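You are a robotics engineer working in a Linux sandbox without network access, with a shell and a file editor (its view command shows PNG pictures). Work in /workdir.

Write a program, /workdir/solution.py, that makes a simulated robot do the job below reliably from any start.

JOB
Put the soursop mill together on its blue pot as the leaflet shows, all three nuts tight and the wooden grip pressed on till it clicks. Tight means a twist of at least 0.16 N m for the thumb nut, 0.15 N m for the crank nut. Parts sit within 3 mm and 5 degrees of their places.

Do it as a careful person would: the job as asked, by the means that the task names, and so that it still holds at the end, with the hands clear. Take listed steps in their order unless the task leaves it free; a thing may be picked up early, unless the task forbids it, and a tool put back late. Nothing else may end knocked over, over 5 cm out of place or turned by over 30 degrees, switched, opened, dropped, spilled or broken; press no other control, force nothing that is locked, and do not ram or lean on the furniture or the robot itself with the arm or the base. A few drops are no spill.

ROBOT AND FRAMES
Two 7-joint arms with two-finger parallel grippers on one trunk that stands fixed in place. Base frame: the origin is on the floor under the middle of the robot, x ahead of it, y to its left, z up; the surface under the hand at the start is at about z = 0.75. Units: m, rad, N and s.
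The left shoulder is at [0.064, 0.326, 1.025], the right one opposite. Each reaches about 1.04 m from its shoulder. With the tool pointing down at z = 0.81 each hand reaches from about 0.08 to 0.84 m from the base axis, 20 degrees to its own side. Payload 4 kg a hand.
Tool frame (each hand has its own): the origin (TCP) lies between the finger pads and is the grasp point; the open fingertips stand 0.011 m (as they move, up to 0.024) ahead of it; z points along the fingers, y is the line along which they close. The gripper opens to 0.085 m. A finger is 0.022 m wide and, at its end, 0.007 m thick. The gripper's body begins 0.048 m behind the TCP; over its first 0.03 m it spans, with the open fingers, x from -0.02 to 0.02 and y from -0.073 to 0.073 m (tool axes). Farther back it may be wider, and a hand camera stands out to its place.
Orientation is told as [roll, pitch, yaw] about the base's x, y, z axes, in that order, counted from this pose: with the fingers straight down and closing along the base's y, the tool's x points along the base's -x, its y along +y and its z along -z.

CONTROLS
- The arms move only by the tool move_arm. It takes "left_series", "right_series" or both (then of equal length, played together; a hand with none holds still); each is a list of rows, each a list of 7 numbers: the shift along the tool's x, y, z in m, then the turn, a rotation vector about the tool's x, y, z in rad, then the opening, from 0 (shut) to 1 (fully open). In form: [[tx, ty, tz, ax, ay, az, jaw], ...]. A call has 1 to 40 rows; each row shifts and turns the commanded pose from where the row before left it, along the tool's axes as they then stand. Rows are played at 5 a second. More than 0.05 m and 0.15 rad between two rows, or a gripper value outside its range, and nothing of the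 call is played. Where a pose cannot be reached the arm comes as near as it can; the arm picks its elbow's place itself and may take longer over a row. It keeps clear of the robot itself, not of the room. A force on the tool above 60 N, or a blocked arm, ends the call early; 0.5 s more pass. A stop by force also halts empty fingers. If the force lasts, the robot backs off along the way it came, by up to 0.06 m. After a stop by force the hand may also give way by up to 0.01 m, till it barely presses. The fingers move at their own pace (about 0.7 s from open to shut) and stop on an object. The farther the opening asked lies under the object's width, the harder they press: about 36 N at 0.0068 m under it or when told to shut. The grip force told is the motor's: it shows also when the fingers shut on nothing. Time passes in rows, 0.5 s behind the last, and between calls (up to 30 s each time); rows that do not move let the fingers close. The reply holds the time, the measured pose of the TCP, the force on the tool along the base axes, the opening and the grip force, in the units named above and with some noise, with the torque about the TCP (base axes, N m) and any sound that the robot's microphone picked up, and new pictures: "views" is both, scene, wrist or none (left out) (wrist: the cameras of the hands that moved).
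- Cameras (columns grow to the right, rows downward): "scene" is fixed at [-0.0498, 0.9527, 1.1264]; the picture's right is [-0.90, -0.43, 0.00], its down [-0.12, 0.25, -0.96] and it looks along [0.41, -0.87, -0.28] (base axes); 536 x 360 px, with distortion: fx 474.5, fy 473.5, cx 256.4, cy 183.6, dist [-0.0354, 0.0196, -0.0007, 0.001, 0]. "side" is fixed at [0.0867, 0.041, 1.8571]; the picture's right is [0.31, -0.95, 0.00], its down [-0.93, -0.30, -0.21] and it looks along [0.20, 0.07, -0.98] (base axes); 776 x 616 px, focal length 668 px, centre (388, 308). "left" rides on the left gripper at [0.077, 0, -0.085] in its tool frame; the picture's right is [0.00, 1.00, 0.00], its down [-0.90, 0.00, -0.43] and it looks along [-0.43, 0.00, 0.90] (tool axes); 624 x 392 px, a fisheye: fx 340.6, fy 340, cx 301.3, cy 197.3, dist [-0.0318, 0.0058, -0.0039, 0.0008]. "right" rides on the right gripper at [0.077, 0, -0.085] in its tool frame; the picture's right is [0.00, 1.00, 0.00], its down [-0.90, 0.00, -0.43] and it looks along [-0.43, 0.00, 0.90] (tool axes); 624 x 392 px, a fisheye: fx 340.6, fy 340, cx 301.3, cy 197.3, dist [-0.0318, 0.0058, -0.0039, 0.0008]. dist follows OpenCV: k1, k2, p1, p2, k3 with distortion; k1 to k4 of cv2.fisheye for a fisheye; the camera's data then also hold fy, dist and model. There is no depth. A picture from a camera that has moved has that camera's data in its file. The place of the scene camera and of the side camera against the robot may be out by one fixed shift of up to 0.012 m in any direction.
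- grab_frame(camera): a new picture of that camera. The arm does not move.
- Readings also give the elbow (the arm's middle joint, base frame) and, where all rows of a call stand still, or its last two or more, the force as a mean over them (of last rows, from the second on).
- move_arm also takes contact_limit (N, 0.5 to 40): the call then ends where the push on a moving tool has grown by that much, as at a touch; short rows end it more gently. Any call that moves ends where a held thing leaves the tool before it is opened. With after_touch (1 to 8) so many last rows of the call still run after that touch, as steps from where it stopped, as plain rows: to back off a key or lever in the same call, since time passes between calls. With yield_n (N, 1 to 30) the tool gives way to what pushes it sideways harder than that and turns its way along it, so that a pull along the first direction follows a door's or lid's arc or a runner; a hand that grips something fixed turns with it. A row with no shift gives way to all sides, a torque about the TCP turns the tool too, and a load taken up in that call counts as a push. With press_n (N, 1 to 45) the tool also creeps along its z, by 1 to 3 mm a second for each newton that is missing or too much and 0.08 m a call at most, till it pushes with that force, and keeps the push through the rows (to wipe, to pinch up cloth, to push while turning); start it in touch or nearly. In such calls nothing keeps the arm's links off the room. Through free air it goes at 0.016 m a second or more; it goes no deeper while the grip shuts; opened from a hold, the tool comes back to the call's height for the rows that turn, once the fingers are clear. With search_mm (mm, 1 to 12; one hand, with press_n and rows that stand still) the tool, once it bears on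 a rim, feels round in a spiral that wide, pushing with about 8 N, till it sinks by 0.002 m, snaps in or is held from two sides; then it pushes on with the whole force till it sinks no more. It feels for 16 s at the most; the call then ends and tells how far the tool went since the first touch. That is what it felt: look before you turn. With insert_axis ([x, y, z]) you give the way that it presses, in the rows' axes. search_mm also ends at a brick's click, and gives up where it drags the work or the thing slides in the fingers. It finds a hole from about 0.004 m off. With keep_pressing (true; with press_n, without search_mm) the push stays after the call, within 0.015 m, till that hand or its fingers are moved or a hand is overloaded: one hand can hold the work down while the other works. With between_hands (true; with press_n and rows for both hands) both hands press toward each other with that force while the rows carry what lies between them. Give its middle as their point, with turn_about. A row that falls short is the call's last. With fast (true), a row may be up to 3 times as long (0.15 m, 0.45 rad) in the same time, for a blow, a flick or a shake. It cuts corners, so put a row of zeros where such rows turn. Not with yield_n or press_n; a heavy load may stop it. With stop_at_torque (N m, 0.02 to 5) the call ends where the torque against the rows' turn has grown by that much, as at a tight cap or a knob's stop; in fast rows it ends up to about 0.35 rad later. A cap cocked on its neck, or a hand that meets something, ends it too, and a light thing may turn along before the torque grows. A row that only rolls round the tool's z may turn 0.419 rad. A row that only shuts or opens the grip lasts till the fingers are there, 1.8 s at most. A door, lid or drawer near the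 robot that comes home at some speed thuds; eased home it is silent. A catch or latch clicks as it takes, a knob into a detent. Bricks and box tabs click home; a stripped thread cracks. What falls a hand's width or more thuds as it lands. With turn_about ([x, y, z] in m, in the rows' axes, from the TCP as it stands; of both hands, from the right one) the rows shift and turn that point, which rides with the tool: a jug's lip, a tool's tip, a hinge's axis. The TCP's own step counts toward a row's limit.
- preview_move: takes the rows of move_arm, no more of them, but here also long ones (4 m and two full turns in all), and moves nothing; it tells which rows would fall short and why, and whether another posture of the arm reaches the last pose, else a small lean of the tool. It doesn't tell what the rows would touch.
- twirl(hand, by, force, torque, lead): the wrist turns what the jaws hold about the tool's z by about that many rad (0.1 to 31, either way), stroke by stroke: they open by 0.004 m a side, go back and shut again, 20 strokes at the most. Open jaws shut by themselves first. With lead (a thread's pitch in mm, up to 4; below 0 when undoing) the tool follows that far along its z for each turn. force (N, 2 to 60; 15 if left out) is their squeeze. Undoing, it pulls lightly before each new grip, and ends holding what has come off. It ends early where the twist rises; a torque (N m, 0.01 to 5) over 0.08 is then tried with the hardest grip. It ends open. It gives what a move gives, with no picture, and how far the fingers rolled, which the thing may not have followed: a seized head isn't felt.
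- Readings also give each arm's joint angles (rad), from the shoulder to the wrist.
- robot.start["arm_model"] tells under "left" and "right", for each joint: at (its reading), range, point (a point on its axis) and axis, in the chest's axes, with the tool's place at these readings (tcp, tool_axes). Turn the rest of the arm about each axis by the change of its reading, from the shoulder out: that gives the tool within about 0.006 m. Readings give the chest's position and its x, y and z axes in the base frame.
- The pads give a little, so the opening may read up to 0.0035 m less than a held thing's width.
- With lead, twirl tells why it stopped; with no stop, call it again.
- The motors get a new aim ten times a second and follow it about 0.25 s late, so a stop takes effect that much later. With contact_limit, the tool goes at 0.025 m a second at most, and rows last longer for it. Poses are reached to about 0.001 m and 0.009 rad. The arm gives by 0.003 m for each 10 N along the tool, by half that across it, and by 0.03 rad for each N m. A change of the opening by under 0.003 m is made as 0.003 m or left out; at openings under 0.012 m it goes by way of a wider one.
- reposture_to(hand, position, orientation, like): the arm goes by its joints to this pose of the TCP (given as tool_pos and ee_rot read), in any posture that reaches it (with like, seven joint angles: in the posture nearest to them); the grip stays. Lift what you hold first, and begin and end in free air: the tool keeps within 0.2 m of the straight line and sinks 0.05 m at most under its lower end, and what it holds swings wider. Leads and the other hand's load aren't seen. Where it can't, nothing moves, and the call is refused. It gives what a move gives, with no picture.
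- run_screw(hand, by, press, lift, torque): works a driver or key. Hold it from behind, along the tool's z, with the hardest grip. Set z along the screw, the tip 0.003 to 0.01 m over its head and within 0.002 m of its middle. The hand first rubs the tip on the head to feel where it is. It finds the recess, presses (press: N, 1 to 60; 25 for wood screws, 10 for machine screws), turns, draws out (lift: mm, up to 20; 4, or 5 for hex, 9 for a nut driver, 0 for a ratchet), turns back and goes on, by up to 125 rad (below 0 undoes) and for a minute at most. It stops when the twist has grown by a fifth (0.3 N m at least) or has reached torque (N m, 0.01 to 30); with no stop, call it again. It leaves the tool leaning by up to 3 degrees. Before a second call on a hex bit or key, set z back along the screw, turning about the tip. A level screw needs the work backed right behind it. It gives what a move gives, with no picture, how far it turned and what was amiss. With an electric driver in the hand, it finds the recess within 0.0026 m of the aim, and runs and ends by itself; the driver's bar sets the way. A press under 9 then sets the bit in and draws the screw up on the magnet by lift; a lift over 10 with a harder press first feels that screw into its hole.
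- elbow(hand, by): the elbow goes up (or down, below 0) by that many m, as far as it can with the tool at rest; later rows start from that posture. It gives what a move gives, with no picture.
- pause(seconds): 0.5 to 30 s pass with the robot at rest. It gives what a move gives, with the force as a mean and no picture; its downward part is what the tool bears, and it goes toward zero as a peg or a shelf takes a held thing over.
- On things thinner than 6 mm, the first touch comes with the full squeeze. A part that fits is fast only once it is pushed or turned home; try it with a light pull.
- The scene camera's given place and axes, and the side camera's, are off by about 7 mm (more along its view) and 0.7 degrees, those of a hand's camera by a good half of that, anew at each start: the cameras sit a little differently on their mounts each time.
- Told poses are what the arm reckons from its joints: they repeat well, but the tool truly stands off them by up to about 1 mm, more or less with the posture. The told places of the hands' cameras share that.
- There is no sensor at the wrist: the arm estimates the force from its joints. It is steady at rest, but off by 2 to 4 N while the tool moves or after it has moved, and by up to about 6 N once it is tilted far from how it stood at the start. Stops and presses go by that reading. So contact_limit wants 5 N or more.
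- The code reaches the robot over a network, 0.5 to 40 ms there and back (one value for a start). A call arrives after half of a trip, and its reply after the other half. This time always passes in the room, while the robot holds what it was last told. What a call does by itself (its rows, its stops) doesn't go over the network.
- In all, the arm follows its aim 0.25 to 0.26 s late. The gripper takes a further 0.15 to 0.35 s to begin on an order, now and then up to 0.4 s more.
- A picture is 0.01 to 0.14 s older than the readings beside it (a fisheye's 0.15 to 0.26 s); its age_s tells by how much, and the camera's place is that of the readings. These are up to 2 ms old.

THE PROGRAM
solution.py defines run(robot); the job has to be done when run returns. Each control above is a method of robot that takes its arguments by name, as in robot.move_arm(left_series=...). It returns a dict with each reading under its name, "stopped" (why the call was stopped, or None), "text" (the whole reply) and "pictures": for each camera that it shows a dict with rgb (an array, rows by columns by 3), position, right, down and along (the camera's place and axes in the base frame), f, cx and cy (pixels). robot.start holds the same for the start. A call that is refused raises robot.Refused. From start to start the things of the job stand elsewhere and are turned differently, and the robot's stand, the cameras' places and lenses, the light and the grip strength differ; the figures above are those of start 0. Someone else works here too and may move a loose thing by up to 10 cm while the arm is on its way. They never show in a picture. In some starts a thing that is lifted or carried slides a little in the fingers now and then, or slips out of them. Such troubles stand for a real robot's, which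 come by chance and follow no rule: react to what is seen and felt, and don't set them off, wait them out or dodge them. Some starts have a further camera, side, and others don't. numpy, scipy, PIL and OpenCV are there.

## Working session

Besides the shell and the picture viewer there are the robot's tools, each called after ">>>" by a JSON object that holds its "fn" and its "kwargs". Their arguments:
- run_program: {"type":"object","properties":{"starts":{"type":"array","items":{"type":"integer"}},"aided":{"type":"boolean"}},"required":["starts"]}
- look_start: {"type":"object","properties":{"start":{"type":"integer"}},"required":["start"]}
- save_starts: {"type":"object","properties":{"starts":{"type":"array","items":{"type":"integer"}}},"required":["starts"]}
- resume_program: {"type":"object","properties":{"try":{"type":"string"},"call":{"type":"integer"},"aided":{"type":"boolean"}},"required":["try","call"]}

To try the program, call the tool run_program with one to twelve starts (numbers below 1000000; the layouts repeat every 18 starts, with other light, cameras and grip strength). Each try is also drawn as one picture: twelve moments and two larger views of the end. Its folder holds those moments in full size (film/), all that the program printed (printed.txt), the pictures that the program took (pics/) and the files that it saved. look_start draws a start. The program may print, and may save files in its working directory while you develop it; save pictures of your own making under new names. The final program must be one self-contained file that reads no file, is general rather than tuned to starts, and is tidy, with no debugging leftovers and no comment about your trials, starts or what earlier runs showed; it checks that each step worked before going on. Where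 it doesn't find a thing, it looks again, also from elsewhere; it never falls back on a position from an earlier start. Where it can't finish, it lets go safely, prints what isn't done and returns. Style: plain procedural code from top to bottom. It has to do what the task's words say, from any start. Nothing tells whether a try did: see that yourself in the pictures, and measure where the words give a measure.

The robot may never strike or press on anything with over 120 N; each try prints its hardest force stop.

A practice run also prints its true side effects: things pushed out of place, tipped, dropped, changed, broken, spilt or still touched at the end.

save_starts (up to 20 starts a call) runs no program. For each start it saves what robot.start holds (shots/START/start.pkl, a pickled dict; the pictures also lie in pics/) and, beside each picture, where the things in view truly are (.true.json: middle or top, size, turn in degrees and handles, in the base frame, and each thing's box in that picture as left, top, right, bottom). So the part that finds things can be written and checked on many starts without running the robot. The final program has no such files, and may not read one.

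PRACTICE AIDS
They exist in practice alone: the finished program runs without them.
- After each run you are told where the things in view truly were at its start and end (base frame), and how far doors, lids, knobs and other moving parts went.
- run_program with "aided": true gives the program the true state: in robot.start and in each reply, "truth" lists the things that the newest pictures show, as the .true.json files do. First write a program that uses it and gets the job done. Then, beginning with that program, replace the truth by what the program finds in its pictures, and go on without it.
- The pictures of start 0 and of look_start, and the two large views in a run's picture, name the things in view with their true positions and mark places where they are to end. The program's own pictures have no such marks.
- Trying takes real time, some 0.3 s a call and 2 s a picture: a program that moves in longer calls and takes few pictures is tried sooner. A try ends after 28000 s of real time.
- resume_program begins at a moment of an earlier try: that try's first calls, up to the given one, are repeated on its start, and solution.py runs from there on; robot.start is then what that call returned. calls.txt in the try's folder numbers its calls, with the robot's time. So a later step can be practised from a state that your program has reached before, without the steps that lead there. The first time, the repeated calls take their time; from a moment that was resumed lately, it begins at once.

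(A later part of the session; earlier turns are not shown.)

```bash
cd /workdir && awk '$1>=503 && $1<=535' runs/039_start83/trace.txt | cut -c1-220; awk '$1>=565 && $1<=575' runs/039_start83/trace.txt | cut -c1-220; grep -n "onseat\|FIND" runs/039_start83/log.txt | sed -n 13,40p | cut -c1-260; python3 tmp/tn.py 039; cat tmp/tn.py
```

```text
503 827.0 move_arm left 2 [488.9 144.4 914.9] [ -0.11  -0.17 175.1 ] F[ 0.   1.3 -0.9] T[-0.14  0.08  0.13] w25.6  
504 828.0 pause right 0 [ 358.9 -360.2 1150.9] [  0.     0.   179.68] F[-2.6 -2.1  0.6] T[ 0.25 -0.64 -0.09] w85.2  
505 830.8 move_arm left 14 [488.7 144.9 907.1] [ -0.23  -0.17 175.1 ] F[0.  1.5 0.4] T[-0.27  0.09  0.05] w25.6 6 stopped in row 11 (left hand): the force
506 893.3 twirl left 0 [489.3 145.2 904.8] [ 0.63  0.17 35.64] F[ 0.1  1.1 -1.2] T[-0.27  0.12  0.07] w38.8  
507 894.0 move_arm left 1 [489.2 145.  904.7] [ 0.06  0.17 35.58] F[ 0.   1.3 -1.3] T[-0.22  0.13  0.03] w38.8  
508 895.0 pause right 0 [ 358.9 -360.2 1150.9] [  0.     0.   179.68] F[-0.3 -1.1 -0.3] T[ 0.08 -0.33 -0.05] w85.2  
509 955.8 twirl left 0 [488.1 145.2 902.6] [  0.23   0.11 -54.37] F[ 0.3 -0.5 -1.2] T[0.14 0.17 0.13] w39.2  
510 956.5 move_arm left 1 [488.2 145.4 902.8] [  0.17  -0.4  -54.43] F[ 0.2 -1.4 -1.7] T[0.21 0.12 0.07] w39.2  
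511 957.5 pause right 0 [ 358.9 -360.1 1150.9] [  0.     0.   179.68] F[-0.6 -1.5 -0.5] T[ 0.19 -0.57 -0.1 ] w85.2  
512 1010.5 twirl left 0 [487.9 143.9 901.6] [-0.11  0.17 44.12] F[ 0.4  1.5 -1.6] T[-0.26  0.29  0.02] w37.6  the twist at the wrist rose to the torqu
513 1011.2 move_arm left 1 [487.9 143.9 901.6] [-0.11  0.17 44.12] F[ 0.4  1.5 -1.6] T[-0.27  0.3   0.01] w37.6  
514 1012.3 pause right 0 [ 358.9 -360.2 1150.9] [  0.     0.   179.68] F[-0.3 -0.8 -1.6] T[ 0.11 -0.42 -0.21] w85.2  
515 1027.2 twirl left 0 [488.1 143.  901.5] [-0.23 -0.29  9.51] F[-0.5  2.  -0.3] T[-0.29  0.04  0.04] w39.2  
516 1027.9 move_arm left 1 [488.1 143.  901.4] [0.11 0.29 9.45] F[-0.4  1.8  0. ] T[-0.15  0.07  0.09] w39.2  
517 1028.9 pause right 0 [ 358.9 -360.2 1150.9] [  0.     0.   179.68] F[ 0.  -1.3  0. ] T[ 0.17 -0.4  -0.2 ] w85.2  
518 1041.3 twirl left 0 [488.4 143.6 900.6] [-0.11  0.17  5.39] F[-0.2  0.2 -0.7] T[0.11 0.   0.02] w38.0  the twist at the wrist rose to the torqu
519 1042.0 move_arm left 1 [488.4 143.7 900.6] [-0.11  0.17  5.39] F[-0.3  0.1 -0.7] T[ 0.11 -0.01  0.03] w38.0  
520 1043.0 pause right 0 [ 358.9 -360.2 1150.9] [  0.     0.   179.68] F[-0.2 -0.3  0. ] T[ 0.05 -0.43 -0.22] w85.2  
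521 1050.1 twirl left 0 [490.1 144.5 900.4] [ -0.11   0.   -51.91] F[-0.1  1.6 -1. ] T[-0.22  0.13 -0.05] w38.0  
522 1050.8 move_arm left 1 [490.2 144.3 901.9] [ -0.11   0.   -51.91] F[-0.3  1.4 -1.3] T[-0.26  0.08 -0.03] w38.0  
523 1051.8 pause right 0 [ 358.9 -360.2 1150.9] [  0.     0.   179.68] F[-0.8 -0.4  0.8] T[ 0.07 -0.48 -0.25] w85.2  
524 1073.7 twirl left 0 [490.4 145.4 901.5] [  0.    -0.29 128.  ] F[0.1 0.4 0. ] T[-0.11  0.1   0.18] w39.2  the twist at the wrist rose to the torqu
525 1074.4 move_arm left 1 [490.5 145.5 900.7] [  0.    -0.29 128.  ] F[0.2 0.3 0. ] T[-0.02  0.06  0.18] w39.2  
526 1075.4 pause right 0 [ 358.9 -360.1 1150.9] [  0.     0.   179.68] F[-0.2 -2.2 -0.9] T[ 0.27 -0.4  -0.33] w85.2  
527 1083.0 twirl left 0 [497.8 149.5 901. ] [-0.11  0.17 70.82] F[ 0.4  1.4 -0.4] T[-0.27  0.16  0.03] w39.6  
528 1083.7 move_arm left 1 [497.8 149.1 899.9] [ 0.29 -0.06 70.82] F[ 0.1  0.7 -0.7] T[-0.23  0.07 -0.01] w39.6  
529 1084.7 pause right 0 [ 358.9 -360.2 1150.9] [  0.     0.   179.68] F[-0.1 -2.5  0.2] T[ 0.36 -0.39 -0.32] w85.2  
530 1105.9 twirl left 0 [498.1 150.7 897.7] [ 0.17 -0.17 61.31] F[ 0.2 -0.2 -0.4] T[-0.08  0.13 -0.02] w0.0  the grip shut on nothing
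531 1106.9 pause right 0 [ 358.9 -360.2 1150.9] [  0.     0.   179.68] F[-0.3 -2.7  0.1] T[ 0.4  -0.42 -0.32] w85.2  
532 1107.9 pause right 0 [ 358.9 -360.2 1150.9] [  0.     0.   179.68] F[-0.3 -2.8  0.4] T[ 0.42 -0.42 -0.32] w85.2  
533 1109.4 move_arm left 3 [498.1 150.7 897.7] [ 0.17 -0.17 61.31] F[ 0.2 -0.2 -0.4] T[-0.08  0.12 -0.01] w10.0  
534 1111.5 move_arm left 8 [497.7 150.7 957.2] [ 0.06 -0.17 61.31] F[ 0.6  0.5 -2.6] T[-0.04  0.16 -0.1 ] w10.0  
535 1112.5 pause right 0 [ 358.9 -360.1 1150.9] [  0.     0.   179.68] F[-0.3 -2.8  0.4] T[ 0.42 -0.43 -0.32] w85.2  
565 1159.1 move_arm left 13 [489.7 128.8 940. ] [   0.29   -0.11 -179.79] F[ 0.4  1.3 -1.4] T[-0.15  0.11  0.02] w39.2  
566 1160.1 pause right 0 [ 358.9 -360.2 1150.9] [  0.     0.   179.68] F[-0.4 -1.9 -0.9] T[ 0.23 -0.33 -0.21] w85.2  
567 1162.6 move_arm left 10 [489.8 128.8 900. ] [   0.29   -0.11 -179.79] F[-0.7  1.1 -0.5] T[-0.18 -0.03  0.06] w39.2 8 
568 1174.2 twirl left 0 [489.1 128.4 899.8] [  0.17  -0.23 179.28] F[-0.4  1.3 -2. ] T[-0.31  0.03  0.05] w38.0  the twist at the wrist rose to the torqu
569 1175.0 move_arm left 1 [488.7 128.1 900.1] [ -0.11   0.11 179.22] F[-1.2  1.5 -2.6] T[-0.3  -0.1   0.07] w38.0  
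570 1176.0 pause right 0 [ 358.9 -360.1 1150.9] [  0.     0.   179.68] F[-0.5 -1.9 -0.8] T[ 0.23 -0.34 -0.21] w85.2  
571 1188.8 twirl left 0 [489.1 127.2 901.1] [  0.     0.4  164.61] F[ 0.2  0.8 -1.6] T[-0.12  0.17  0.09] w38.4  the twist at the wrist rose to the torqu
572 1189.5 move_arm left 1 [489.1 127.4 900.1] [  0.     0.29 164.61] F[ 0.2  0.6 -1.2] T[-0.12  0.08  0.04] w38.4  
573 1190.5 pause right 0 [ 358.9 -360.1 1150.9] [  0.     0.   179.68] F[-0.8 -1.9 -1. ] T[ 0.24 -0.39 -0.21] w85.2  
574 1192.0 move_arm left 3 [489.3 127.3 900.2] [ -0.4    0.   164.61] F[ 0.   0.5 -1.8] T[-0.11  0.08  0.01] w48.4  
575 1193.0 move_arm left 2 [488.9 127.4 910.8] [ -0.4    0.11 164.61] F[-0.1  0.8 -3.2] T[-0.13  0.06  0.1 ] w48.4  
121:[435 731s] onseat first thumb nut score 0.14 off [-0.1  0.1 -6.6] tilt 0.1 yaw 70.1 seat [488.9 144.7 871.2] tilt 0.0@-113 yaw 70.2 TRUE-ME [ 151.3   75.2 -111.7] tilt 45 yaw -111.0
145:[545 1126s] FIND MILL
149:[563 1154s] onseat first thumb nut score 0.59 off [ 0.1  1.6 -1. ] tilt 1.9 yaw 62.4 seat [489.5 126.5 871.9] tilt 0.0@79 yaw 62.3 TRUE-ME [-0.6 -0.4  1.2] tilt 0 yaw 142.0
157:[587 1209s] onseat first thumb nut score 0.60 off [-0.4  1.6 -0.9] tilt 1.6 yaw 60.5 seat [492.8 125.  871.9] tilt 0.0@130 yaw 60.6 TRUE-ME [-0.5  0.2  1. ] tilt 0 yaw 130.0
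162:[596 1222s] onseat second thumb nut score 0.13 off [-0.1  0.3 -6.8] tilt 0.6 yaw 60.5 seat [403.2 -29.7 871.3] tilt 0.0@-135 yaw 60.5 TRUE-ME [ 88.9 156.5   7.6] tilt 0 yaw 130.0
192:[700 1623s] FIND MILL
196:[718 1650s] onseat second thumb nut score 0.56 off [ 0.6  0.  -0.2] tilt 1.0 yaw 40.3 seat [376.6  -8.3 871.3] tilt 0.0@-57 yaw 40.4 TRUE-ME [-0.2  0.1  1. ] tilt 0 yaw 97.0
207:[750 1746s] FIND MILL
211:[768 1774s] onseat second thumb nut score 0.56 off [-0.1  0.6 -0.4] tilt 1.4 yaw 32.3 seat [381.4   5.8 871.4] tilt 0.0@-31 yaw 32.3 TRUE-ME [-0.4  0.5  1. ] tilt 0 yaw 88.0
224:[806 1893s] FIND MILL
228:[824 1923s] onseat second thumb nut score 0.57 off [-0.4  0.7 -0.8] tilt 1.5 yaw 24.3 seat [387.   22.3 871.4] tilt 0.0@72 yaw 24.5 TRUE-ME [ 0.3 -0.2  1.4] tilt 0 yaw 80.0
236:[848 1979s] onseat second thumb nut score 0.56 off [ 0.1  0.8 -0.8] tilt 1.9 yaw 22.9 seat [386.   22.5 871.4] tilt 0.0@52 yaw 22.9 TRUE-ME [-0.2  0.5  1.4] tilt 0 yaw 67.0
242:[859 2002s] onseat crank score 0.15 off [-0.6 -2.  -1.9] tilt 1.6 yaw -152.3 seat [469.8  58.9 889.6] tilt 0.0@0 yaw 30.8 TRUE-ME [-106.4 -245.  -135.5] tilt 36 yaw -91.0
264:[937 2129s] onseat crank score 0.54 off [-0.4 -0.4  0.7] tilt 6.1 yaw 30.8 seat [471.   59.3 889.7] tilt 0.0@0 yaw 30.5 TRUE-ME [-0.1 -1.  -0.2] tilt 7 yaw 30.0
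270:[946 2145s] onseat crank nut score 0.14 off [ 2.4 -0.  -1.8] tilt 0.6 yaw 32.2 seat [471.7  59.5 902.4] tilt 0.0@0 yaw 30.8 TRUE-ME [ 155.8 -342.4 -142.5] tilt 0 yaw 107.0
291:[1027 2460s] onseat crank nut score 0.48 off [-0.2  0.2  0. ] tilt 1.4 yaw 28.5 seat [470.8  60.6 902.8] tilt 0.0@0 yaw 35.1 TRUE-ME [ 0.1  0.1 -0.7] tilt 2 yaw 88.0
297:[1036 2477s] onseat grip score 0.16 off [ 1.5  1.  -0.2] tilt 6.7 yaw 34.5 seat [516.4  92.6 900.4] tilt 0.0@0 yaw 34.8 TRUE-ME [  51.6 -290.2 -142.1] tilt 0 yaw -136.0
312:[1078 2545s] onseat grip score 0.46 off [0.  0.  1.9] tilt 2.4 yaw 29.7 seat [518.6  89.2 897.6] tilt 0.0@0 yaw 29.6 TRUE-ME [-0.3 -0.8  0.6] tilt 3 yaw -172.0
315:[1090 2567s] FIND MILL
317:[1108 2590s] FIND MILL
319:[1126 2614s] FIND MILL
323:[1146 2642s] FIND MILL
327:[1166 2671s] FIND MILL
331:[1186 2699s] FIND MILL
335:[1206 2728s] FIND MILL
039_start73 thumb nut turned 2160+15 rolled 2160-0 then [2.] hop -4.0
039_start73 thumb nut turned 2160+14 rolled 2160-16 then [16.] hop -2.0
039_start73 crank nut turned 2160+25 rolled 2160+11 then [1.] hop 9.0
039_start77 thumb nut turned 2160+15 rolled 2160-25 then [2.] hop -2.0
039_start77 thumb nut turned 2160+18 rolled 2160-15 then [1.] hop -4.0
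039_start77 crank nut turned 2160+27 rolled 2160+1 then [11.] hop -2.0
039_start79 thumb nut turned 2160+15 rolled 2160-20 then [39.] hop -4.0
039_start79 thumb nut turned 2160+11 rolled 2160-1 then [1.] hop 0.0
039_start79 crank nut turned 2160+25 rolled 2160-19 then [17.] hop -3.0
039_start82 thumb nut turned 2160+17 rolled 2160-15 then [2.] hop -4.0
039_start82 thumb nut turned 2160+12 rolled 2160-11 then [15.] hop 0.0
039_start82 crank nut turned 2160+24 rolled 2160+5 then [17.] hop -4.0
039_start83 thumb nut turned 2160+13 rolled 2160-16 then [57.  2. 57.  0. 57.  1.] hop -8.0
039_start83 thumb nut turned 2160+10 rolled 2160-2157 then [] hop -2.0
039_start83 thumb nut turned 2160+0 rolled 2160-2080 then [57.  0.] hop -8.0
039_start83 thumb nut turned 2160+0 rolled 2160-2101 then [57.  3.  2.  0.] hop -8.0
039_start83 thumb nut turned 2160+0 rolled 2160-2159 then [] hop -1.0
039_start83 crank nut turned 2160+25 rolled 2160-5 then [11.] hop 7.0
039_start85 thumb nut turned 2160+16 rolled 2160-5 then [2.] hop -5.0
039_start85 thumb nut turned 2160+16 rolled 2160-11 then [1.] hop -2.0
039_start85 crank nut turned 2160+23 rolled 2160-20 then [16.] hop 6.0
039_start86 thumb nut turned 2160+16 rolled 2160-25 then [36.] hop -7.0
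039_start86 thumb nut turned 2160+18 rolled 2160-31 then [39.] hop -4.0
039_start86 crank nut turned 2160+14 rolled 2160-15 then [2.] hop 3.0
039_start87 thumb nut turned 2160+24 rolled 2160-19 then [40.] hop -13.0
039_start87 thumb nut turned 2160+14 rolled 2160-0 then [1.] hop -6.0
039_start87 crank nut turned 2160+28 rolled 2160-9 then [2.] hop 8.0
039_start88 thumb nut turned 2160+13 rolled 2160-19 then [57. 13.  2.] hop -6.0
039_start88 thumb nut turned 2160+14 rolled 2160+1 then [39.] hop -7.0
039_start88 crank nut turned 2160+23 rolled 2160-9 then [17.] hop -4.0
039_start89 thumb nut turned 2160+15 rolled 2160-19 then [39.] hop -2.0
039_start89 thumb nut turned 2160+14 rolled 2160-19 then [2.] hop 1.0
039_start89 crank nut turned 2160+27 rolled 2160-19 then [11.] hop 1.0
039_start98 thumb nut turned 2160+15 rolled 2160-19 then [44.] hop -10.0
039_start98 thumb nut turned 2160+19 rolled 2160-0 then [40.] hop -14.0
039_start98 crank nut turned 2160+25 rolled 2160-9 then [2.] hop 11.0
import sys,glob,pickle,re,numpy as np
def stream(f):
    with open(f,'rb') as h:
        while True:
            try: yield pickle.load(h)
            except EOFError: return
for run in sorted(glob.glob('/workdir/runs/'+sys.argv[1]+'*')):
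    L=[(int(re.match(r'\[(\d+)',l).group(1)),l) for l in open(run+'/log.txt') if '] twirl' in l]
    groups=[]
    for c,l in L:
        if groups and c-groups[-1][-1][0]<6: groups[-1].append((c,l))
        else: groups.append([(c,l)])
    if not groups: continue
    V=[(r['id'][1],r['truth']) for r in stream(run+'/views.pkl')]
    for g in groups:
        hand='left' if "'left'" in g[0][1] else 'right'
        before=[v for v in V if v[0]<g[0][0]][-1]; after=[v for v in V if v[0]>g[-1][0]][:3]
        if not after: continue
        def get(tr,name,near=None):
            c=[t for t in tr or [] if t['name']==name and t['centre'][2]>0.83]
            if near is not None: c=[t for t in c if np.hypot(*(np.array(t['centre'])-near)[:2])<0.02]
            return max(c,key=lambda t:t['centre'][2]) if c else None
        nm='thumb nut' if get(before[1],'crank nut') is None else 'crank nut'; par='mill hopper' if nm=='thumb nut' else 'red paddle rotor'
        n0,p0=get(before[1],nm),get(before[1],par)
        if not n0 or not p0: continue
        for a in after:
            n1,p1=get(a[1],nm,n0['centre']),get(a[1],par)
            if n1 and p1:
                d=((n0['yaw']-p0['yaw'])-(n1['yaw']-p1['yaw'])+180)%360-180
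                rolled=[float(re.search(r'rolled: ([-\d.]+)',l).group(1)) for c,l in g]
                print(run.split('/')[-1],nm,f'turned 2160{d:+.0f}',f'rolled 2160{np.degrees(sum(rolled[:3]))-2160:+.0f} then',np.degrees(rolled[3:]).round(),'hop',p1['yaw']-p0['yaw']); break
```

View /workdir/runs/039_start83/film.png

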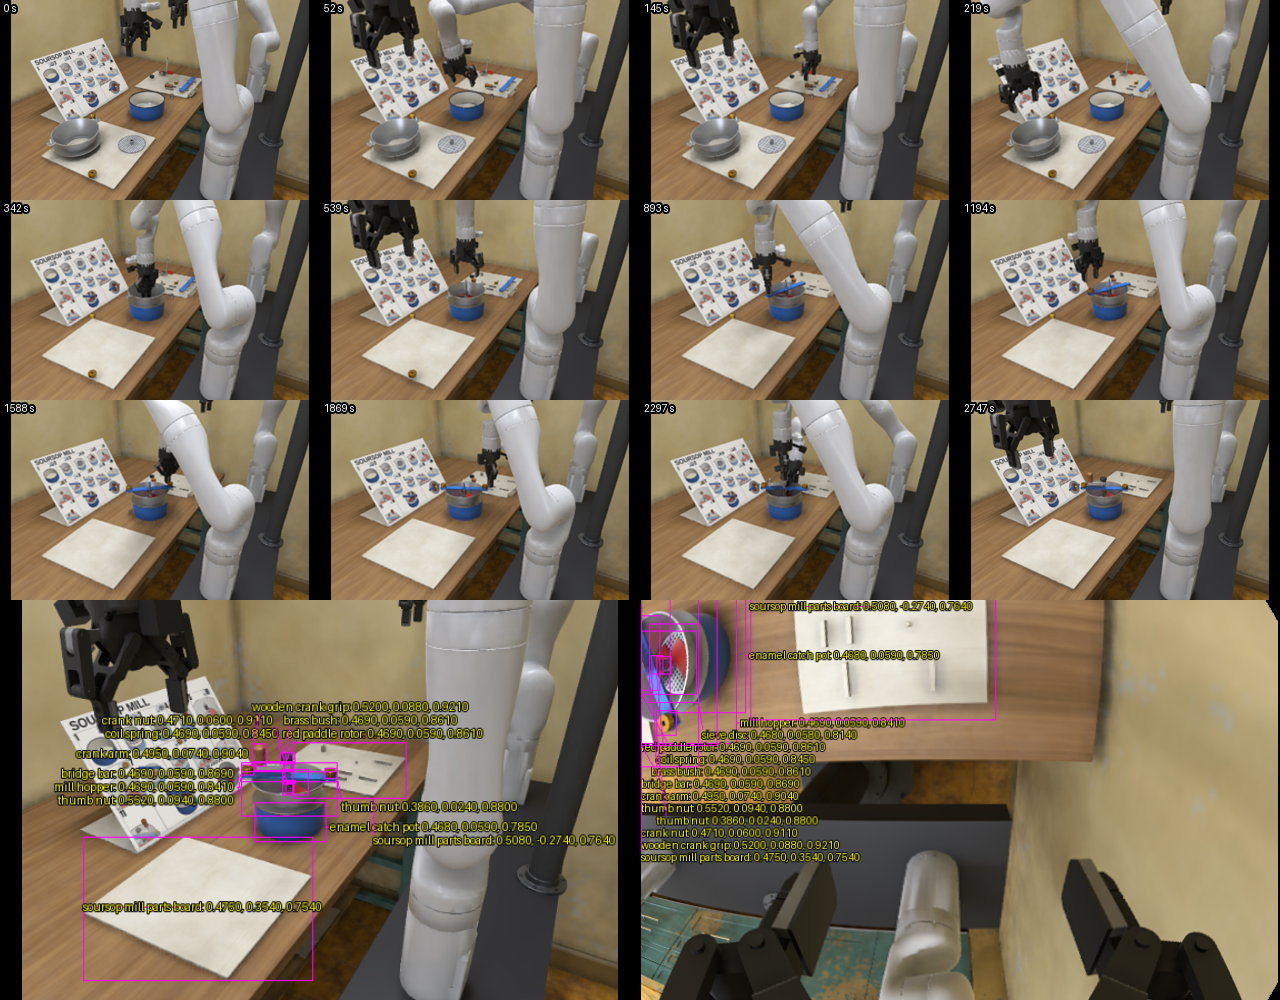

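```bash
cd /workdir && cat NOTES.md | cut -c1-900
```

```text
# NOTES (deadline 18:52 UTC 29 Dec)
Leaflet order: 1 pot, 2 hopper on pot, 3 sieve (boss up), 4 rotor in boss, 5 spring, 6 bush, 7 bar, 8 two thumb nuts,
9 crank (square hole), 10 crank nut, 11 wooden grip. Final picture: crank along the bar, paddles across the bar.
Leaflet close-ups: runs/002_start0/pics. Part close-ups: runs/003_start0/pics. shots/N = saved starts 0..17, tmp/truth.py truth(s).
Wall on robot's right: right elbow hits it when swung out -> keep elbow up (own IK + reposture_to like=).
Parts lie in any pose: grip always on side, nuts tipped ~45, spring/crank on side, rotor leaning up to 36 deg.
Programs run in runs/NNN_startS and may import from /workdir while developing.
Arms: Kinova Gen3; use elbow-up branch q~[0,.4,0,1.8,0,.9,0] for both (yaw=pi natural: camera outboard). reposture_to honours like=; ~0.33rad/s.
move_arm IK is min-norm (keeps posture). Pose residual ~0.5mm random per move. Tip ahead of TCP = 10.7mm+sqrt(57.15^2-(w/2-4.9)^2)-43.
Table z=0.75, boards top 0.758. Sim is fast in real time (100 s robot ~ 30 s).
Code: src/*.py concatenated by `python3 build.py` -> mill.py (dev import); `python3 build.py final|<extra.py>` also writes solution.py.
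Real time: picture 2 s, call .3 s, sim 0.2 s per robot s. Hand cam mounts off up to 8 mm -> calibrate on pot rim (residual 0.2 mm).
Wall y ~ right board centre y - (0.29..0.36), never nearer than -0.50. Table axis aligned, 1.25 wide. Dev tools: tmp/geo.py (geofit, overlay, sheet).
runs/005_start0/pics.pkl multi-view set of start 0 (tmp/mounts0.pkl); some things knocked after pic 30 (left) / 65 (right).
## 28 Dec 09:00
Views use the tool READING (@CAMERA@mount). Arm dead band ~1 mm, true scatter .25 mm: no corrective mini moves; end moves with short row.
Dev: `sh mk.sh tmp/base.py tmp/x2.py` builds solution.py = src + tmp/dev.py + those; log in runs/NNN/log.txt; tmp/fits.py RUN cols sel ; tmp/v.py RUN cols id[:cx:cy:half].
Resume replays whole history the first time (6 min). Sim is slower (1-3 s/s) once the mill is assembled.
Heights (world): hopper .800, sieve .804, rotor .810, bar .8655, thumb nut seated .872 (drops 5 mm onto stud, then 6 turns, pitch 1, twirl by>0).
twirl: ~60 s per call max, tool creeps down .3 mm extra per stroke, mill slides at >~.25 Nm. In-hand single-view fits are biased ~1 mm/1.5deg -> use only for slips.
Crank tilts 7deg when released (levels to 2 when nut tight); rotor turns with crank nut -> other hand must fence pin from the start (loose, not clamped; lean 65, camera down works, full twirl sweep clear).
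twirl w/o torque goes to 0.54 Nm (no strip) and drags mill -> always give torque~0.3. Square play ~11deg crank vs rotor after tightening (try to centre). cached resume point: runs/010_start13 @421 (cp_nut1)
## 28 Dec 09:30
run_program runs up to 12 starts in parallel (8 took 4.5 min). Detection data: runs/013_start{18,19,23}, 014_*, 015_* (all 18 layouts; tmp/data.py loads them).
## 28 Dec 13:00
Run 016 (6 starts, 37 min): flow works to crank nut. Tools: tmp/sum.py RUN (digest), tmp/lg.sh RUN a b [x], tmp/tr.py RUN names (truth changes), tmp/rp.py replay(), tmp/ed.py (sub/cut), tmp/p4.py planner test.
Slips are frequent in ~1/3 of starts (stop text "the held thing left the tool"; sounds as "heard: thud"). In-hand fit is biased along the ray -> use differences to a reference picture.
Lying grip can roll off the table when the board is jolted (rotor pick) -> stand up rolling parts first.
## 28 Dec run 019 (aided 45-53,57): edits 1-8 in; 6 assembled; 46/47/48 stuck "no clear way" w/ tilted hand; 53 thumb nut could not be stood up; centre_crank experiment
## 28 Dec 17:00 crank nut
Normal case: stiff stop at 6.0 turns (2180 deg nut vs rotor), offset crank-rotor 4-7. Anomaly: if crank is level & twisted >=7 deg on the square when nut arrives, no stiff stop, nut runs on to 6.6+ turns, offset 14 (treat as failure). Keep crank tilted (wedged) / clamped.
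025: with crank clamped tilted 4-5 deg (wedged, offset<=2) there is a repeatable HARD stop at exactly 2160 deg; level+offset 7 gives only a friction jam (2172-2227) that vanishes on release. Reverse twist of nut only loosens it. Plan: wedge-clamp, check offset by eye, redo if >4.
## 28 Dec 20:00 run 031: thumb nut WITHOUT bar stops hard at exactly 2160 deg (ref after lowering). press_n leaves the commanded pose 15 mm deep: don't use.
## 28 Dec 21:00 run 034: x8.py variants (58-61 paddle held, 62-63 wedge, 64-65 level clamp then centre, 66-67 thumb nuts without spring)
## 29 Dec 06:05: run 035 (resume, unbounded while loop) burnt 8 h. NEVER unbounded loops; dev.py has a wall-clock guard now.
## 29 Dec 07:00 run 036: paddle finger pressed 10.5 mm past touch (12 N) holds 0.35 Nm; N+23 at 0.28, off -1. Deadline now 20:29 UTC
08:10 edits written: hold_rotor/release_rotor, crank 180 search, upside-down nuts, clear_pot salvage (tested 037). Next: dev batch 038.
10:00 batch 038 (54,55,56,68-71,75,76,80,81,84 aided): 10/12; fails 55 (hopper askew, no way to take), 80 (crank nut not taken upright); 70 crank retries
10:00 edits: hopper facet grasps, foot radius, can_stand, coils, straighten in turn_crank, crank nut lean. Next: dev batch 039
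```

```bash
cd /workdir && cat src/a_head.py src/f_arm.py
```

```text
"""Assemble the soursop mill on its blue pot, in the order of the leaflet.

Parts are found with the hand cameras: colour and outline give a first guess, then the edges of a
3-D model are fitted to several views. A pose is a 4 x 4 matrix; units are m, rad, N and s.
"""
from itertools import product
from types import SimpleNamespace

import cv2
import numpy as np
from scipy import ndimage
from scipy.spatial import cKDTree
from scipy.spatial.transform import Rotation

MM = 0.001
TABLE = 0.750
BOARD = 0.758
RAILS = 0.768
UP = np.array([0.0, 0.0, 1.0])
HANDS = ("left", "right")
BOARDS = ("left board", "right board")

S = SimpleNamespace()  # the robot, its last readings and what is known of the room


class Trouble(Exception):
    """A step did not work."""


# ---------------------------------------------------------------- poses

def unit(v):
    v = np.asarray(v, float)
    return v / (np.linalg.norm(v, axis=-1, keepdims=True) + 1e-12)


def wrap(angle, period=2 * np.pi):
    return (angle + period / 2) % period - period / 2


def heading(angle):
    return np.array([np.cos(angle), np.sin(angle), 0.0])


def azimuth(v):
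    return np.arctan2(v[1], v[0])


def pose(position=(0, 0, 0), turn=(0, 0, 0)):
    """A pose from a position and a rotation vector or matrix."""
    T = np.eye(4)
    turn = np.array(turn, float)
    T[:3, :3] = turn if turn.ndim == 2 else cv2.Rodrigues(turn)[0]
    T[:3, 3] = position
    return T


def inv(T):
    return pose(-T[:3, :3].T @ T[:3, 3], T[:3, :3].T)


def apply(T, points):
    return np.asarray(points) @ T[:3, :3].T + T[:3, 3]


def turn_of(T):
    return Rotation.from_matrix(T[:3, :3]).as_rotvec()


def shifted(T, by):
    return pose(T[:3, 3] + by, T[:3, :3])


def turned(T, turn, about):
    """T turned about a point of the base frame."""
    return pose(about, turn) @ pose(-np.asarray(about)) @ T


def tilt(T):
    return np.arccos(np.clip(T[2, 2], -1, 1))


def levelled(T, to=0.0):
    """T with its z axis set upright, or to this tilt, by the shortest turn."""
    return turned(T, unit(np.cross(T[:3, 2], UP) + 1e-7 * T[:3, 0]) * (tilt(T) - to), T[:3, 3])


def spun(T, angle):
    """T turned about its own z axis."""
    return T @ pose(turn=UP * angle)


def gap(A, B):
    return np.linalg.norm(A[:3, 3] - B[:3, 3])


# ---------------------------------------------------------------- arms

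DOWN = pose(turn=(0, np.pi, 0))
OPEN = 0.085
WRIST = 0.3094
CAMERA_SLANT = 0.4448
CAMERA = pose([0.0769, 0, -0.0844], (0, -CAMERA_SLANT, 0)) @ pose(turn=UP * np.pi / 2)


def note(reply):
    S.now.update(reply)
    S.clicked |= any(sound in str(reply.get("heard")) for sound in ("snap", "click"))
    return reply


def reading(hand, name):
    return np.array(S.now[f"{hand}_{name}"], float)


def lose_aim(hand):
    """After a call that moves the hand by its own lights, its pose has to stand in for its aim."""
    S.aim[hand], S.samples[hand] = tool(hand), 0


def tool(hand):
    """The measured pose of the TCP."""
    turn = Rotation.from_euler("xyz", reading(hand, "ee_rot")).as_matrix()
    return pose(reading(hand, "tool_pos"), turn @ DOWN[:3, :3])


def down_at(position, yaw=np.pi):
    return pose(position, UP * yaw) @ DOWN


HOME = {"left": down_at([0.36, 0.5, 1.15]), "right": down_at([0.36, -0.36, 1.15])}
EASY = np.array([0.2, 0.0, 1.2])  # a part is easy to stand up when its top points here


def other(hand):
    return HANDS[hand == "left"]


def width_of(hand):
    return float(reading(hand, "grip_width"))


def reach_of_tips(width):
    """How far the fingertips stand ahead of the TCP at this opening."""
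    return np.sqrt(0.05715 ** 2 - (width / 2 - 0.0049) ** 2) - 0.0321


def forward(hand, joints):
    """The tool's pose, and a point and the direction of each joint's axis."""
    model = S.arms[hand]
    R, t = np.eye(3), np.zeros(3)
    points, axes = [], []
    for axis, point, change in zip(model["axis"], model["point"], joints - model["at"]):
        points.append(R @ point + t)
        axes.append(R @ axis)
        R = R @ cv2.Rodrigues(axis * change)[0]
        t = points[-1] - R @ point
    chest = np.array(S.now["chest position"])
    return pose(R @ model["tcp"] + t + chest, R @ model["tool_axes"].T), np.array(points) + chest, np.array(axes)


def solve_joints(hand, goal, joints, free=np.ones(7)):
    """The joint angles that reach the goal with the least change, or None."""
    for _ in range(20):
        T, points, axes = forward(hand, joints)
        error = np.r_[goal[:3, 3] - T[:3, 3], 0.3 * turn_of(goal @ inv(T))]
        if np.abs(error).max() < 2e-4:
            return joints
        J = np.c_[np.cross(axes, T[:3, 3] - points), 0.3 * axes].T * free
        step = J.T @ np.linalg.solve(J @ J.T + 2e-5 * np.eye(6), error)
        joints = joints + step * min(1.0, 0.6 / np.abs(step).max())
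    return None


def links(points):
    """Points along the arm, given those of its joints."""
    return np.vstack([np.linspace(points[1], points[3], 8), np.linspace(points[3], points[5], 6), points[6]])


def allowed(hand, joints, margin=0.08):
    """Within the joints' ranges, with the elbow high, and the links off the wall, the trunk and the resting arm."""
    low, high = S.arms[hand]["range"].T
    if joints is None or (joints < low + margin).any() or (joints > high - margin).any():
        return False
    points = forward(hand, joints)[1]
    return (points[3:, 1].min() > S.wall + 0.075 and points[3:6, 2].min() > TABLE + 0.15 and points[5, 0] > 0.15
            and np.linalg.norm(links(points)[:, None] - S.resting[other(hand)], axis=2).min() > 0.09 + margin)


def shoulder(hand):
    return S.arms[hand]["point"][1] + S.now["chest position"]


def in_reach(hand, T):
    return 0.25 < np.linalg.norm(apply(T, -UP * WRIST) - shoulder(hand)) < 0.7325


def posture(hand, goal):
    """(strain, joints) of an easy elbow-up posture for the goal, or None."""
    if not in_reach(hand, goal):
        return None
    wrist = apply(goal, -UP * WRIST) - shoulder(hand)
    best = None
    for swivel in (0.0, 0.5, -0.5, 1.0, -1.0):
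        if best and best[0] < abs(swivel) + 0.3:
            break
        seed = np.array([azimuth(wrist) * S.arms[hand]["axis"][0, 2], 0.6, swivel, 1.4, 0.0, 1.1, 0.0])
        seed[6] = -turn_of(inv(forward(hand, seed)[0]) @ goal)[2]
        found = solve_joints(hand, goal, seed, np.array([1, 1, 0, 1, 1, 1, 1]))
        if found is None:
            continue
        for joints in (wrap(found), wrap(found * [1, 1, 1, 1, 1, -1, 1] + [0, 0, 0, 0, np.pi, 0, np.pi])):
            strain = (abs(swivel) + 0.5 * abs(joints[4]) + 4 * max(0, 0.35 - abs(joints[5]))
                      + 2 * max(0, abs(joints[6]) - 2.4) + 2 * max(0, 0.45 - joints[3]))
            if allowed(hand, joints) and (best is None or strain < best[0]):
                best = (strain, joints)
    return best


def between(A, B, count):
    """Even steps from A (left out) to B."""
    turn = turn_of(B @ inv(A))
    return [shifted(turned(A, turn * s, A[:3, 3]), (B[:3, 3] - A[:3, 3]) * s) for s in np.arange(1, count + 1) / count]


def step_count(A, B, shift=0.04, turn=0.13):
    return int(max(1, np.ceil(gap(A, B) / shift), np.ceil(np.linalg.norm(turn_of(inv(A) @ B)) / turn)))


def follow(hand, joints, goal):
    """The joints at the end of a straight move to the goal, or None if the arm cannot keep to it."""
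    start = forward(hand, joints)[0]
    for T in between(start, goal, step_count(start, goal, 0.06, 0.3)):
        joints = solve_joints(hand, T, joints)
        if not allowed(hand, joints, 0.04):
            return None
    return joints


# ---------------------------------------------------------------- keeping clear

def hand_boxes(width):
    """Boxes (low corner, high corner) around the half of the hand with y > 0, in the tool's frame."""
    y, tip = width / 2 / MM, reach_of_tips(width) / MM
    return MM * np.array([
        [[-11, y, tip - 38], [11, y + 7.5, tip]],
        [[-11, y, tip - 38], [11, y + 14, tip - 10]],
        [[-19, y, tip - 55], [19, y + 28, tip - 32]],
        [[-20, y * 0.8, -70], [20, max(y + 33, 54), tip - 52]],
        [[-20, 0, -100], [20, 64 + y / 4.5, -48]],
        [[-44, 0, -320], [44, 44, -70]],
        [[55, 0, -125], [100, 20, -66]],
        [[0, 0, -180], [95, 50, -120]]])


def hand_points(width, count=2):
    """A lattice of points in each of the hand's boxes, on both of its sides."""
    shares = np.indices([count] * 3).reshape(3, -1).T / (count - 1)
    low, high = hand_boxes(width).transpose(1, 0, 2)[:, :, None]
    half = low + shares * (high - low)
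    return np.stack([half, half * [1, -1, 1]], 1)


def floor_under(points, margin=0.002):
    """The height of the table, or of a board that is taken as wider by the margin, under each point."""
    height = np.full(len(points), TABLE)
    for name in BOARDS:
        if name in S.places:
            height[(np.abs(apply(inv(S.places[name]), points)[:, :2]) < np.add([0.154, 0.134], margin)).all(1)] = BOARD
    return height


def obstacles(*left_out):
    """Points on all the things whose places are known."""
    clouds = [apply(T, PARTS[name].cloud) for name, T in S.places.items() if name not in left_out + BOARDS]
    return np.vstack(clouds + [np.zeros((1, 3))])


def distance_to_hand(T, width, points):
    local = apply(inv(T), points)
    local = local[(np.abs(local[:, :2]) < 0.15).all(1) & (local[:, 2] < 0.08)]
    local[:, 1] = np.abs(local[:, 1])
    boxes = hand_boxes(width)
    outside = np.maximum(np.maximum(boxes[:, None, 0] - local, local - boxes[:, None, 1]), 0)
    return np.sqrt((outside ** 2).sum(2).min(initial=0.05 ** 2))


def clearance(T, width, points):
    """The least distance from the hand at T to the points, the wall and the table."""
    outer = apply(T, hand_points(width).reshape(-1, 3))
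    return min(distance_to_hand(T, width, points), outer[:, 1].min() - S.wall, (outer[:, 2] - floor_under(outer)).min())


def way_is_clear(hand, poses, margin=0.012):
    """Whether the hand, with what it holds, keeps off everything at each of the poses."""
    points = np.r_[obstacles(), apply(tool(other(hand)), hand_points(width_of(other(hand)), 5).reshape(-1, 3))]
    for T in poses:
        if clearance(T, width_of(hand), points) < margin:
            return False
        if S.held[hand]:
            load = apply(T @ S.held[hand].pose, PARTS[S.held[hand].name].cloud)
            near = points[(np.abs(points - load.mean(0)) < np.ptp(load, axis=0) + 0.03).all(1)]
            if load[:, 2].min() < BOARD + margin or len(near) and cKDTree(near).query(load[::3])[0].min() < margin:
                return False
    return True


# ---------------------------------------------------------------- moving

def check_load(hand):
    """Make sure that what the hand has taken is still between its fingers."""
    load = S.held[hand]
    if load and (width_of(hand) < max(0.5 * load.width, 0.001) or "left the tool" in (S.now["stopped"] or "")):
        S.held[hand] = None
        raise Trouble(f"the {load.name} slipped out of the fingers")


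def play(hand, poses, **options):
    """Take the hand through the poses, one row each. Returns why it was stopped, or None."""
    for first in range(0, len(poses), 40):
        rows = []
        for T in poses[first:first + 40]:
            step = inv(S.aim[hand]) @ T
            rows.append([*map(float, step[:3, 3]), *map(float, turn_of(step)), float(S.opening[hand] / OPEN)])
            S.aim[hand] = T
        reply = note(S.robot.move_arm(**{hand + "_series": rows}, views="none", **options))
        if reply["stopped"] or "press_n" in options or "yield_n" in options:
            lose_aim(hand)
        check_load(hand)
        if reply["stopped"]:
            return reply["stopped"]
    return None


def move(hand, goal, step=0.04, **options):
    """A straight move, with a short last row, which the arm follows most exactly. Returns why it was stopped."""
    start = S.aim[hand]
    count, fine = step_count(start, goal, step), step_count(start, goal, 0.004, 0.04)
    poses = between(start, goal, count)
    if fine > 2 * count:
        poses.insert(-1, between(start, goal, fine)[-2])
    return play(hand, poses, **options)


def rest(seconds=0.5):
    note(S.robot.pause(seconds=seconds))


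def glide(hand, goal, step=0.04):
    """A straight move through free air, ending at rest. The readings refine the aim, which is not told."""
    stopped = move(hand, goal, step)
    if stopped:
        raise Trouble(f"the {hand} hand met something: {stopped}")
    rest()
    S.samples[hand] = min(S.samples[hand] + 1, 4)
    S.aim[hand] = between(goal, tool(hand), S.samples[hand])[0]
    if gap(goal, tool(hand)) > 0.005:
        S.aim[hand] = tool(hand)
        raise Trouble(f"the {hand} hand fell short of {goal[:3, 3].round(3)}")


def set_opening(hand, width):
    """Open or shut the fingers; returns the width that they come to."""
    S.opening[hand] = float(np.clip(width, 0, OPEN))
    play(hand, [S.aim[hand]] * 3)
    return width_of(hand)


def prepare(hand, width):
    """Set the opening of the empty hand, after rising as far as the fingers need for that."""
    here, points = tool(hand), obstacles()
    rise = next((up for up in (0, 0.02, 0.04, 0.07) if clearance(shifted(here, UP * up), width, points) > 0.012), 0.1)
    if rise:
        glide(hand, shifted(S.aim[hand], UP * rise))
    set_opening(hand, width)


def swing(hand, goal, first, last, splits=2):
    """Go to the goal by the joints, from the first posture to the last; in halves where the arm refuses the whole."""
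    angles = Rotation.from_matrix(goal[:3, :3] @ DOWN[:3, :3]).as_euler("xyz")
    try:
        reply = note(S.robot.reposture_to(hand=hand, position=goal[:3, 3].tolist(), orientation=angles.tolist(),
                                          like=last.tolist()))
    except S.robot.Refused:
        middle = (first + last) / 2
        return (splits > 0 and swing(hand, forward(hand, middle)[0], first, middle, splits - 1)
                and swing(hand, goal, middle, last, splits - 1))
    lose_aim(hand)
    check_load(hand)
    if reply["stopped"]:
        raise Trouble(f"the {hand} arm met something: {reply['stopped']}")
    return True


def joint_way(first, last):
    return np.linspace(first, last, int(np.abs(last - first).max() / 0.06) + 3)[1:-1]


def travel(hand, goal):
    """Go to the goal in an easy posture, rising on the way as far as is needed; False if there is no clear way."""
    start, here = tool(hand), reading(hand, "joint angles")
    last = posture(hand, goal)
    if last is None:
        return False
    straight = follow(hand, here, goal) if step_count(start, goal) < 15 or gap(start, goal) < 0.1 else None
    if (straight is not None and np.abs(straight - last[1]).max() < 0.5
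            and way_is_clear(hand, between(start, goal, 2 * step_count(start, goal))[:-1])):
        glide(hand, goal)
        return True
    for height in min(start[2, 3], goal[2, 3]) + np.array([0, 0.03, 0.06, 0.1, 0.14, 0.19, 0.25]):
        raised, over = (shifted(T, UP * max(0, height - T[2, 3])) for T in (start, goal))
        first, second = follow(hand, here, raised), follow(hand, last[1], over)
        if gap(start, raised) < MM:
            first = here
        if first is None or second is None:
            continue
        if not way_is_clear(hand, [forward(hand, joints)[0] for joints in joint_way(first, second)] + between(goal, over, 4)):
            continue
        if gap(start, raised) > MM:
            glide(hand, raised)
        if swing(hand, over, first, second):
            glide(hand, goal) if gap(goal, over) > MM else rest()
            return True
        start, here = tool(hand), reading(hand, "joint angles")
    return False


def detour(hand, goal):
    """Swing to some posture, found by trial, from which the way to the goal is clear; False if there is none."""
    here, last = reading(hand, "joint angles"), posture(hand, goal)
    for spread in np.linspace(0.05, 0.6, 400 if last else 0):
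        via = here + (last[1] - here) * S.chance.uniform(0, 1, 7) + S.chance.normal(0, spread, 7)
        way = np.r_[joint_way(here, via), joint_way(via, last[1])]
        if (all(allowed(hand, joints, 0.02) for joints in [via, *way[len(way) // 4::3]])
                and way_is_clear(hand, (forward(hand, joints)[0] for joints in way[:-3]), 0.008)
                and swing(hand, forward(hand, via)[0], here, via)):
            return True
        here = reading(hand, "joint angles")
    return False


def go(hand, goal):
    """Travel to the goal, by a detour or by way of the hand's resting place if need be."""
    if not (travel(hand, goal) or detour(hand, goal) and travel(hand, goal)
            or (travel(hand, HOME[hand]) or detour(hand, HOME[hand])) and travel(hand, goal)):
        raise Trouble(f"no clear way for the {hand} hand to {goal[:3, 3].round(3)}")


def park(hand):
    if gap(tool(hand), HOME[hand]) > 0.02:
        go(hand, HOME[hand])


def begin(robot):
    S.robot, S.now = robot, dict(robot.start)
    S.arms = {hand: {key: np.array(value, float) for key, value in robot.start["arm_model"][hand].items()}
              for hand in HANDS}
    S.aim = {hand: tool(hand) for hand in HANDS}
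    S.samples = {hand: 0 for hand in HANDS}
    S.opening = {hand: OPEN for hand in HANDS}
    S.held = {hand: None for hand in HANDS}
    S.mount = {hand: np.eye(4) for hand in HANDS}
    S.places, S.mounted, S.fast, S.wrong, S.wall = {}, [], [], [], -0.49
    S.before, S.troubled, S.clicked = None, False, False
    S.searches, S.chance = dict.fromkeys(SEATS, 0), np.random.default_rng(0)
    S.resting = {hand: np.zeros((1, 3)) for hand in HANDS}
    S.resting = {hand: links(forward(hand, posture(hand, HOME[hand])[1])[1]) for hand in HANDS}
```

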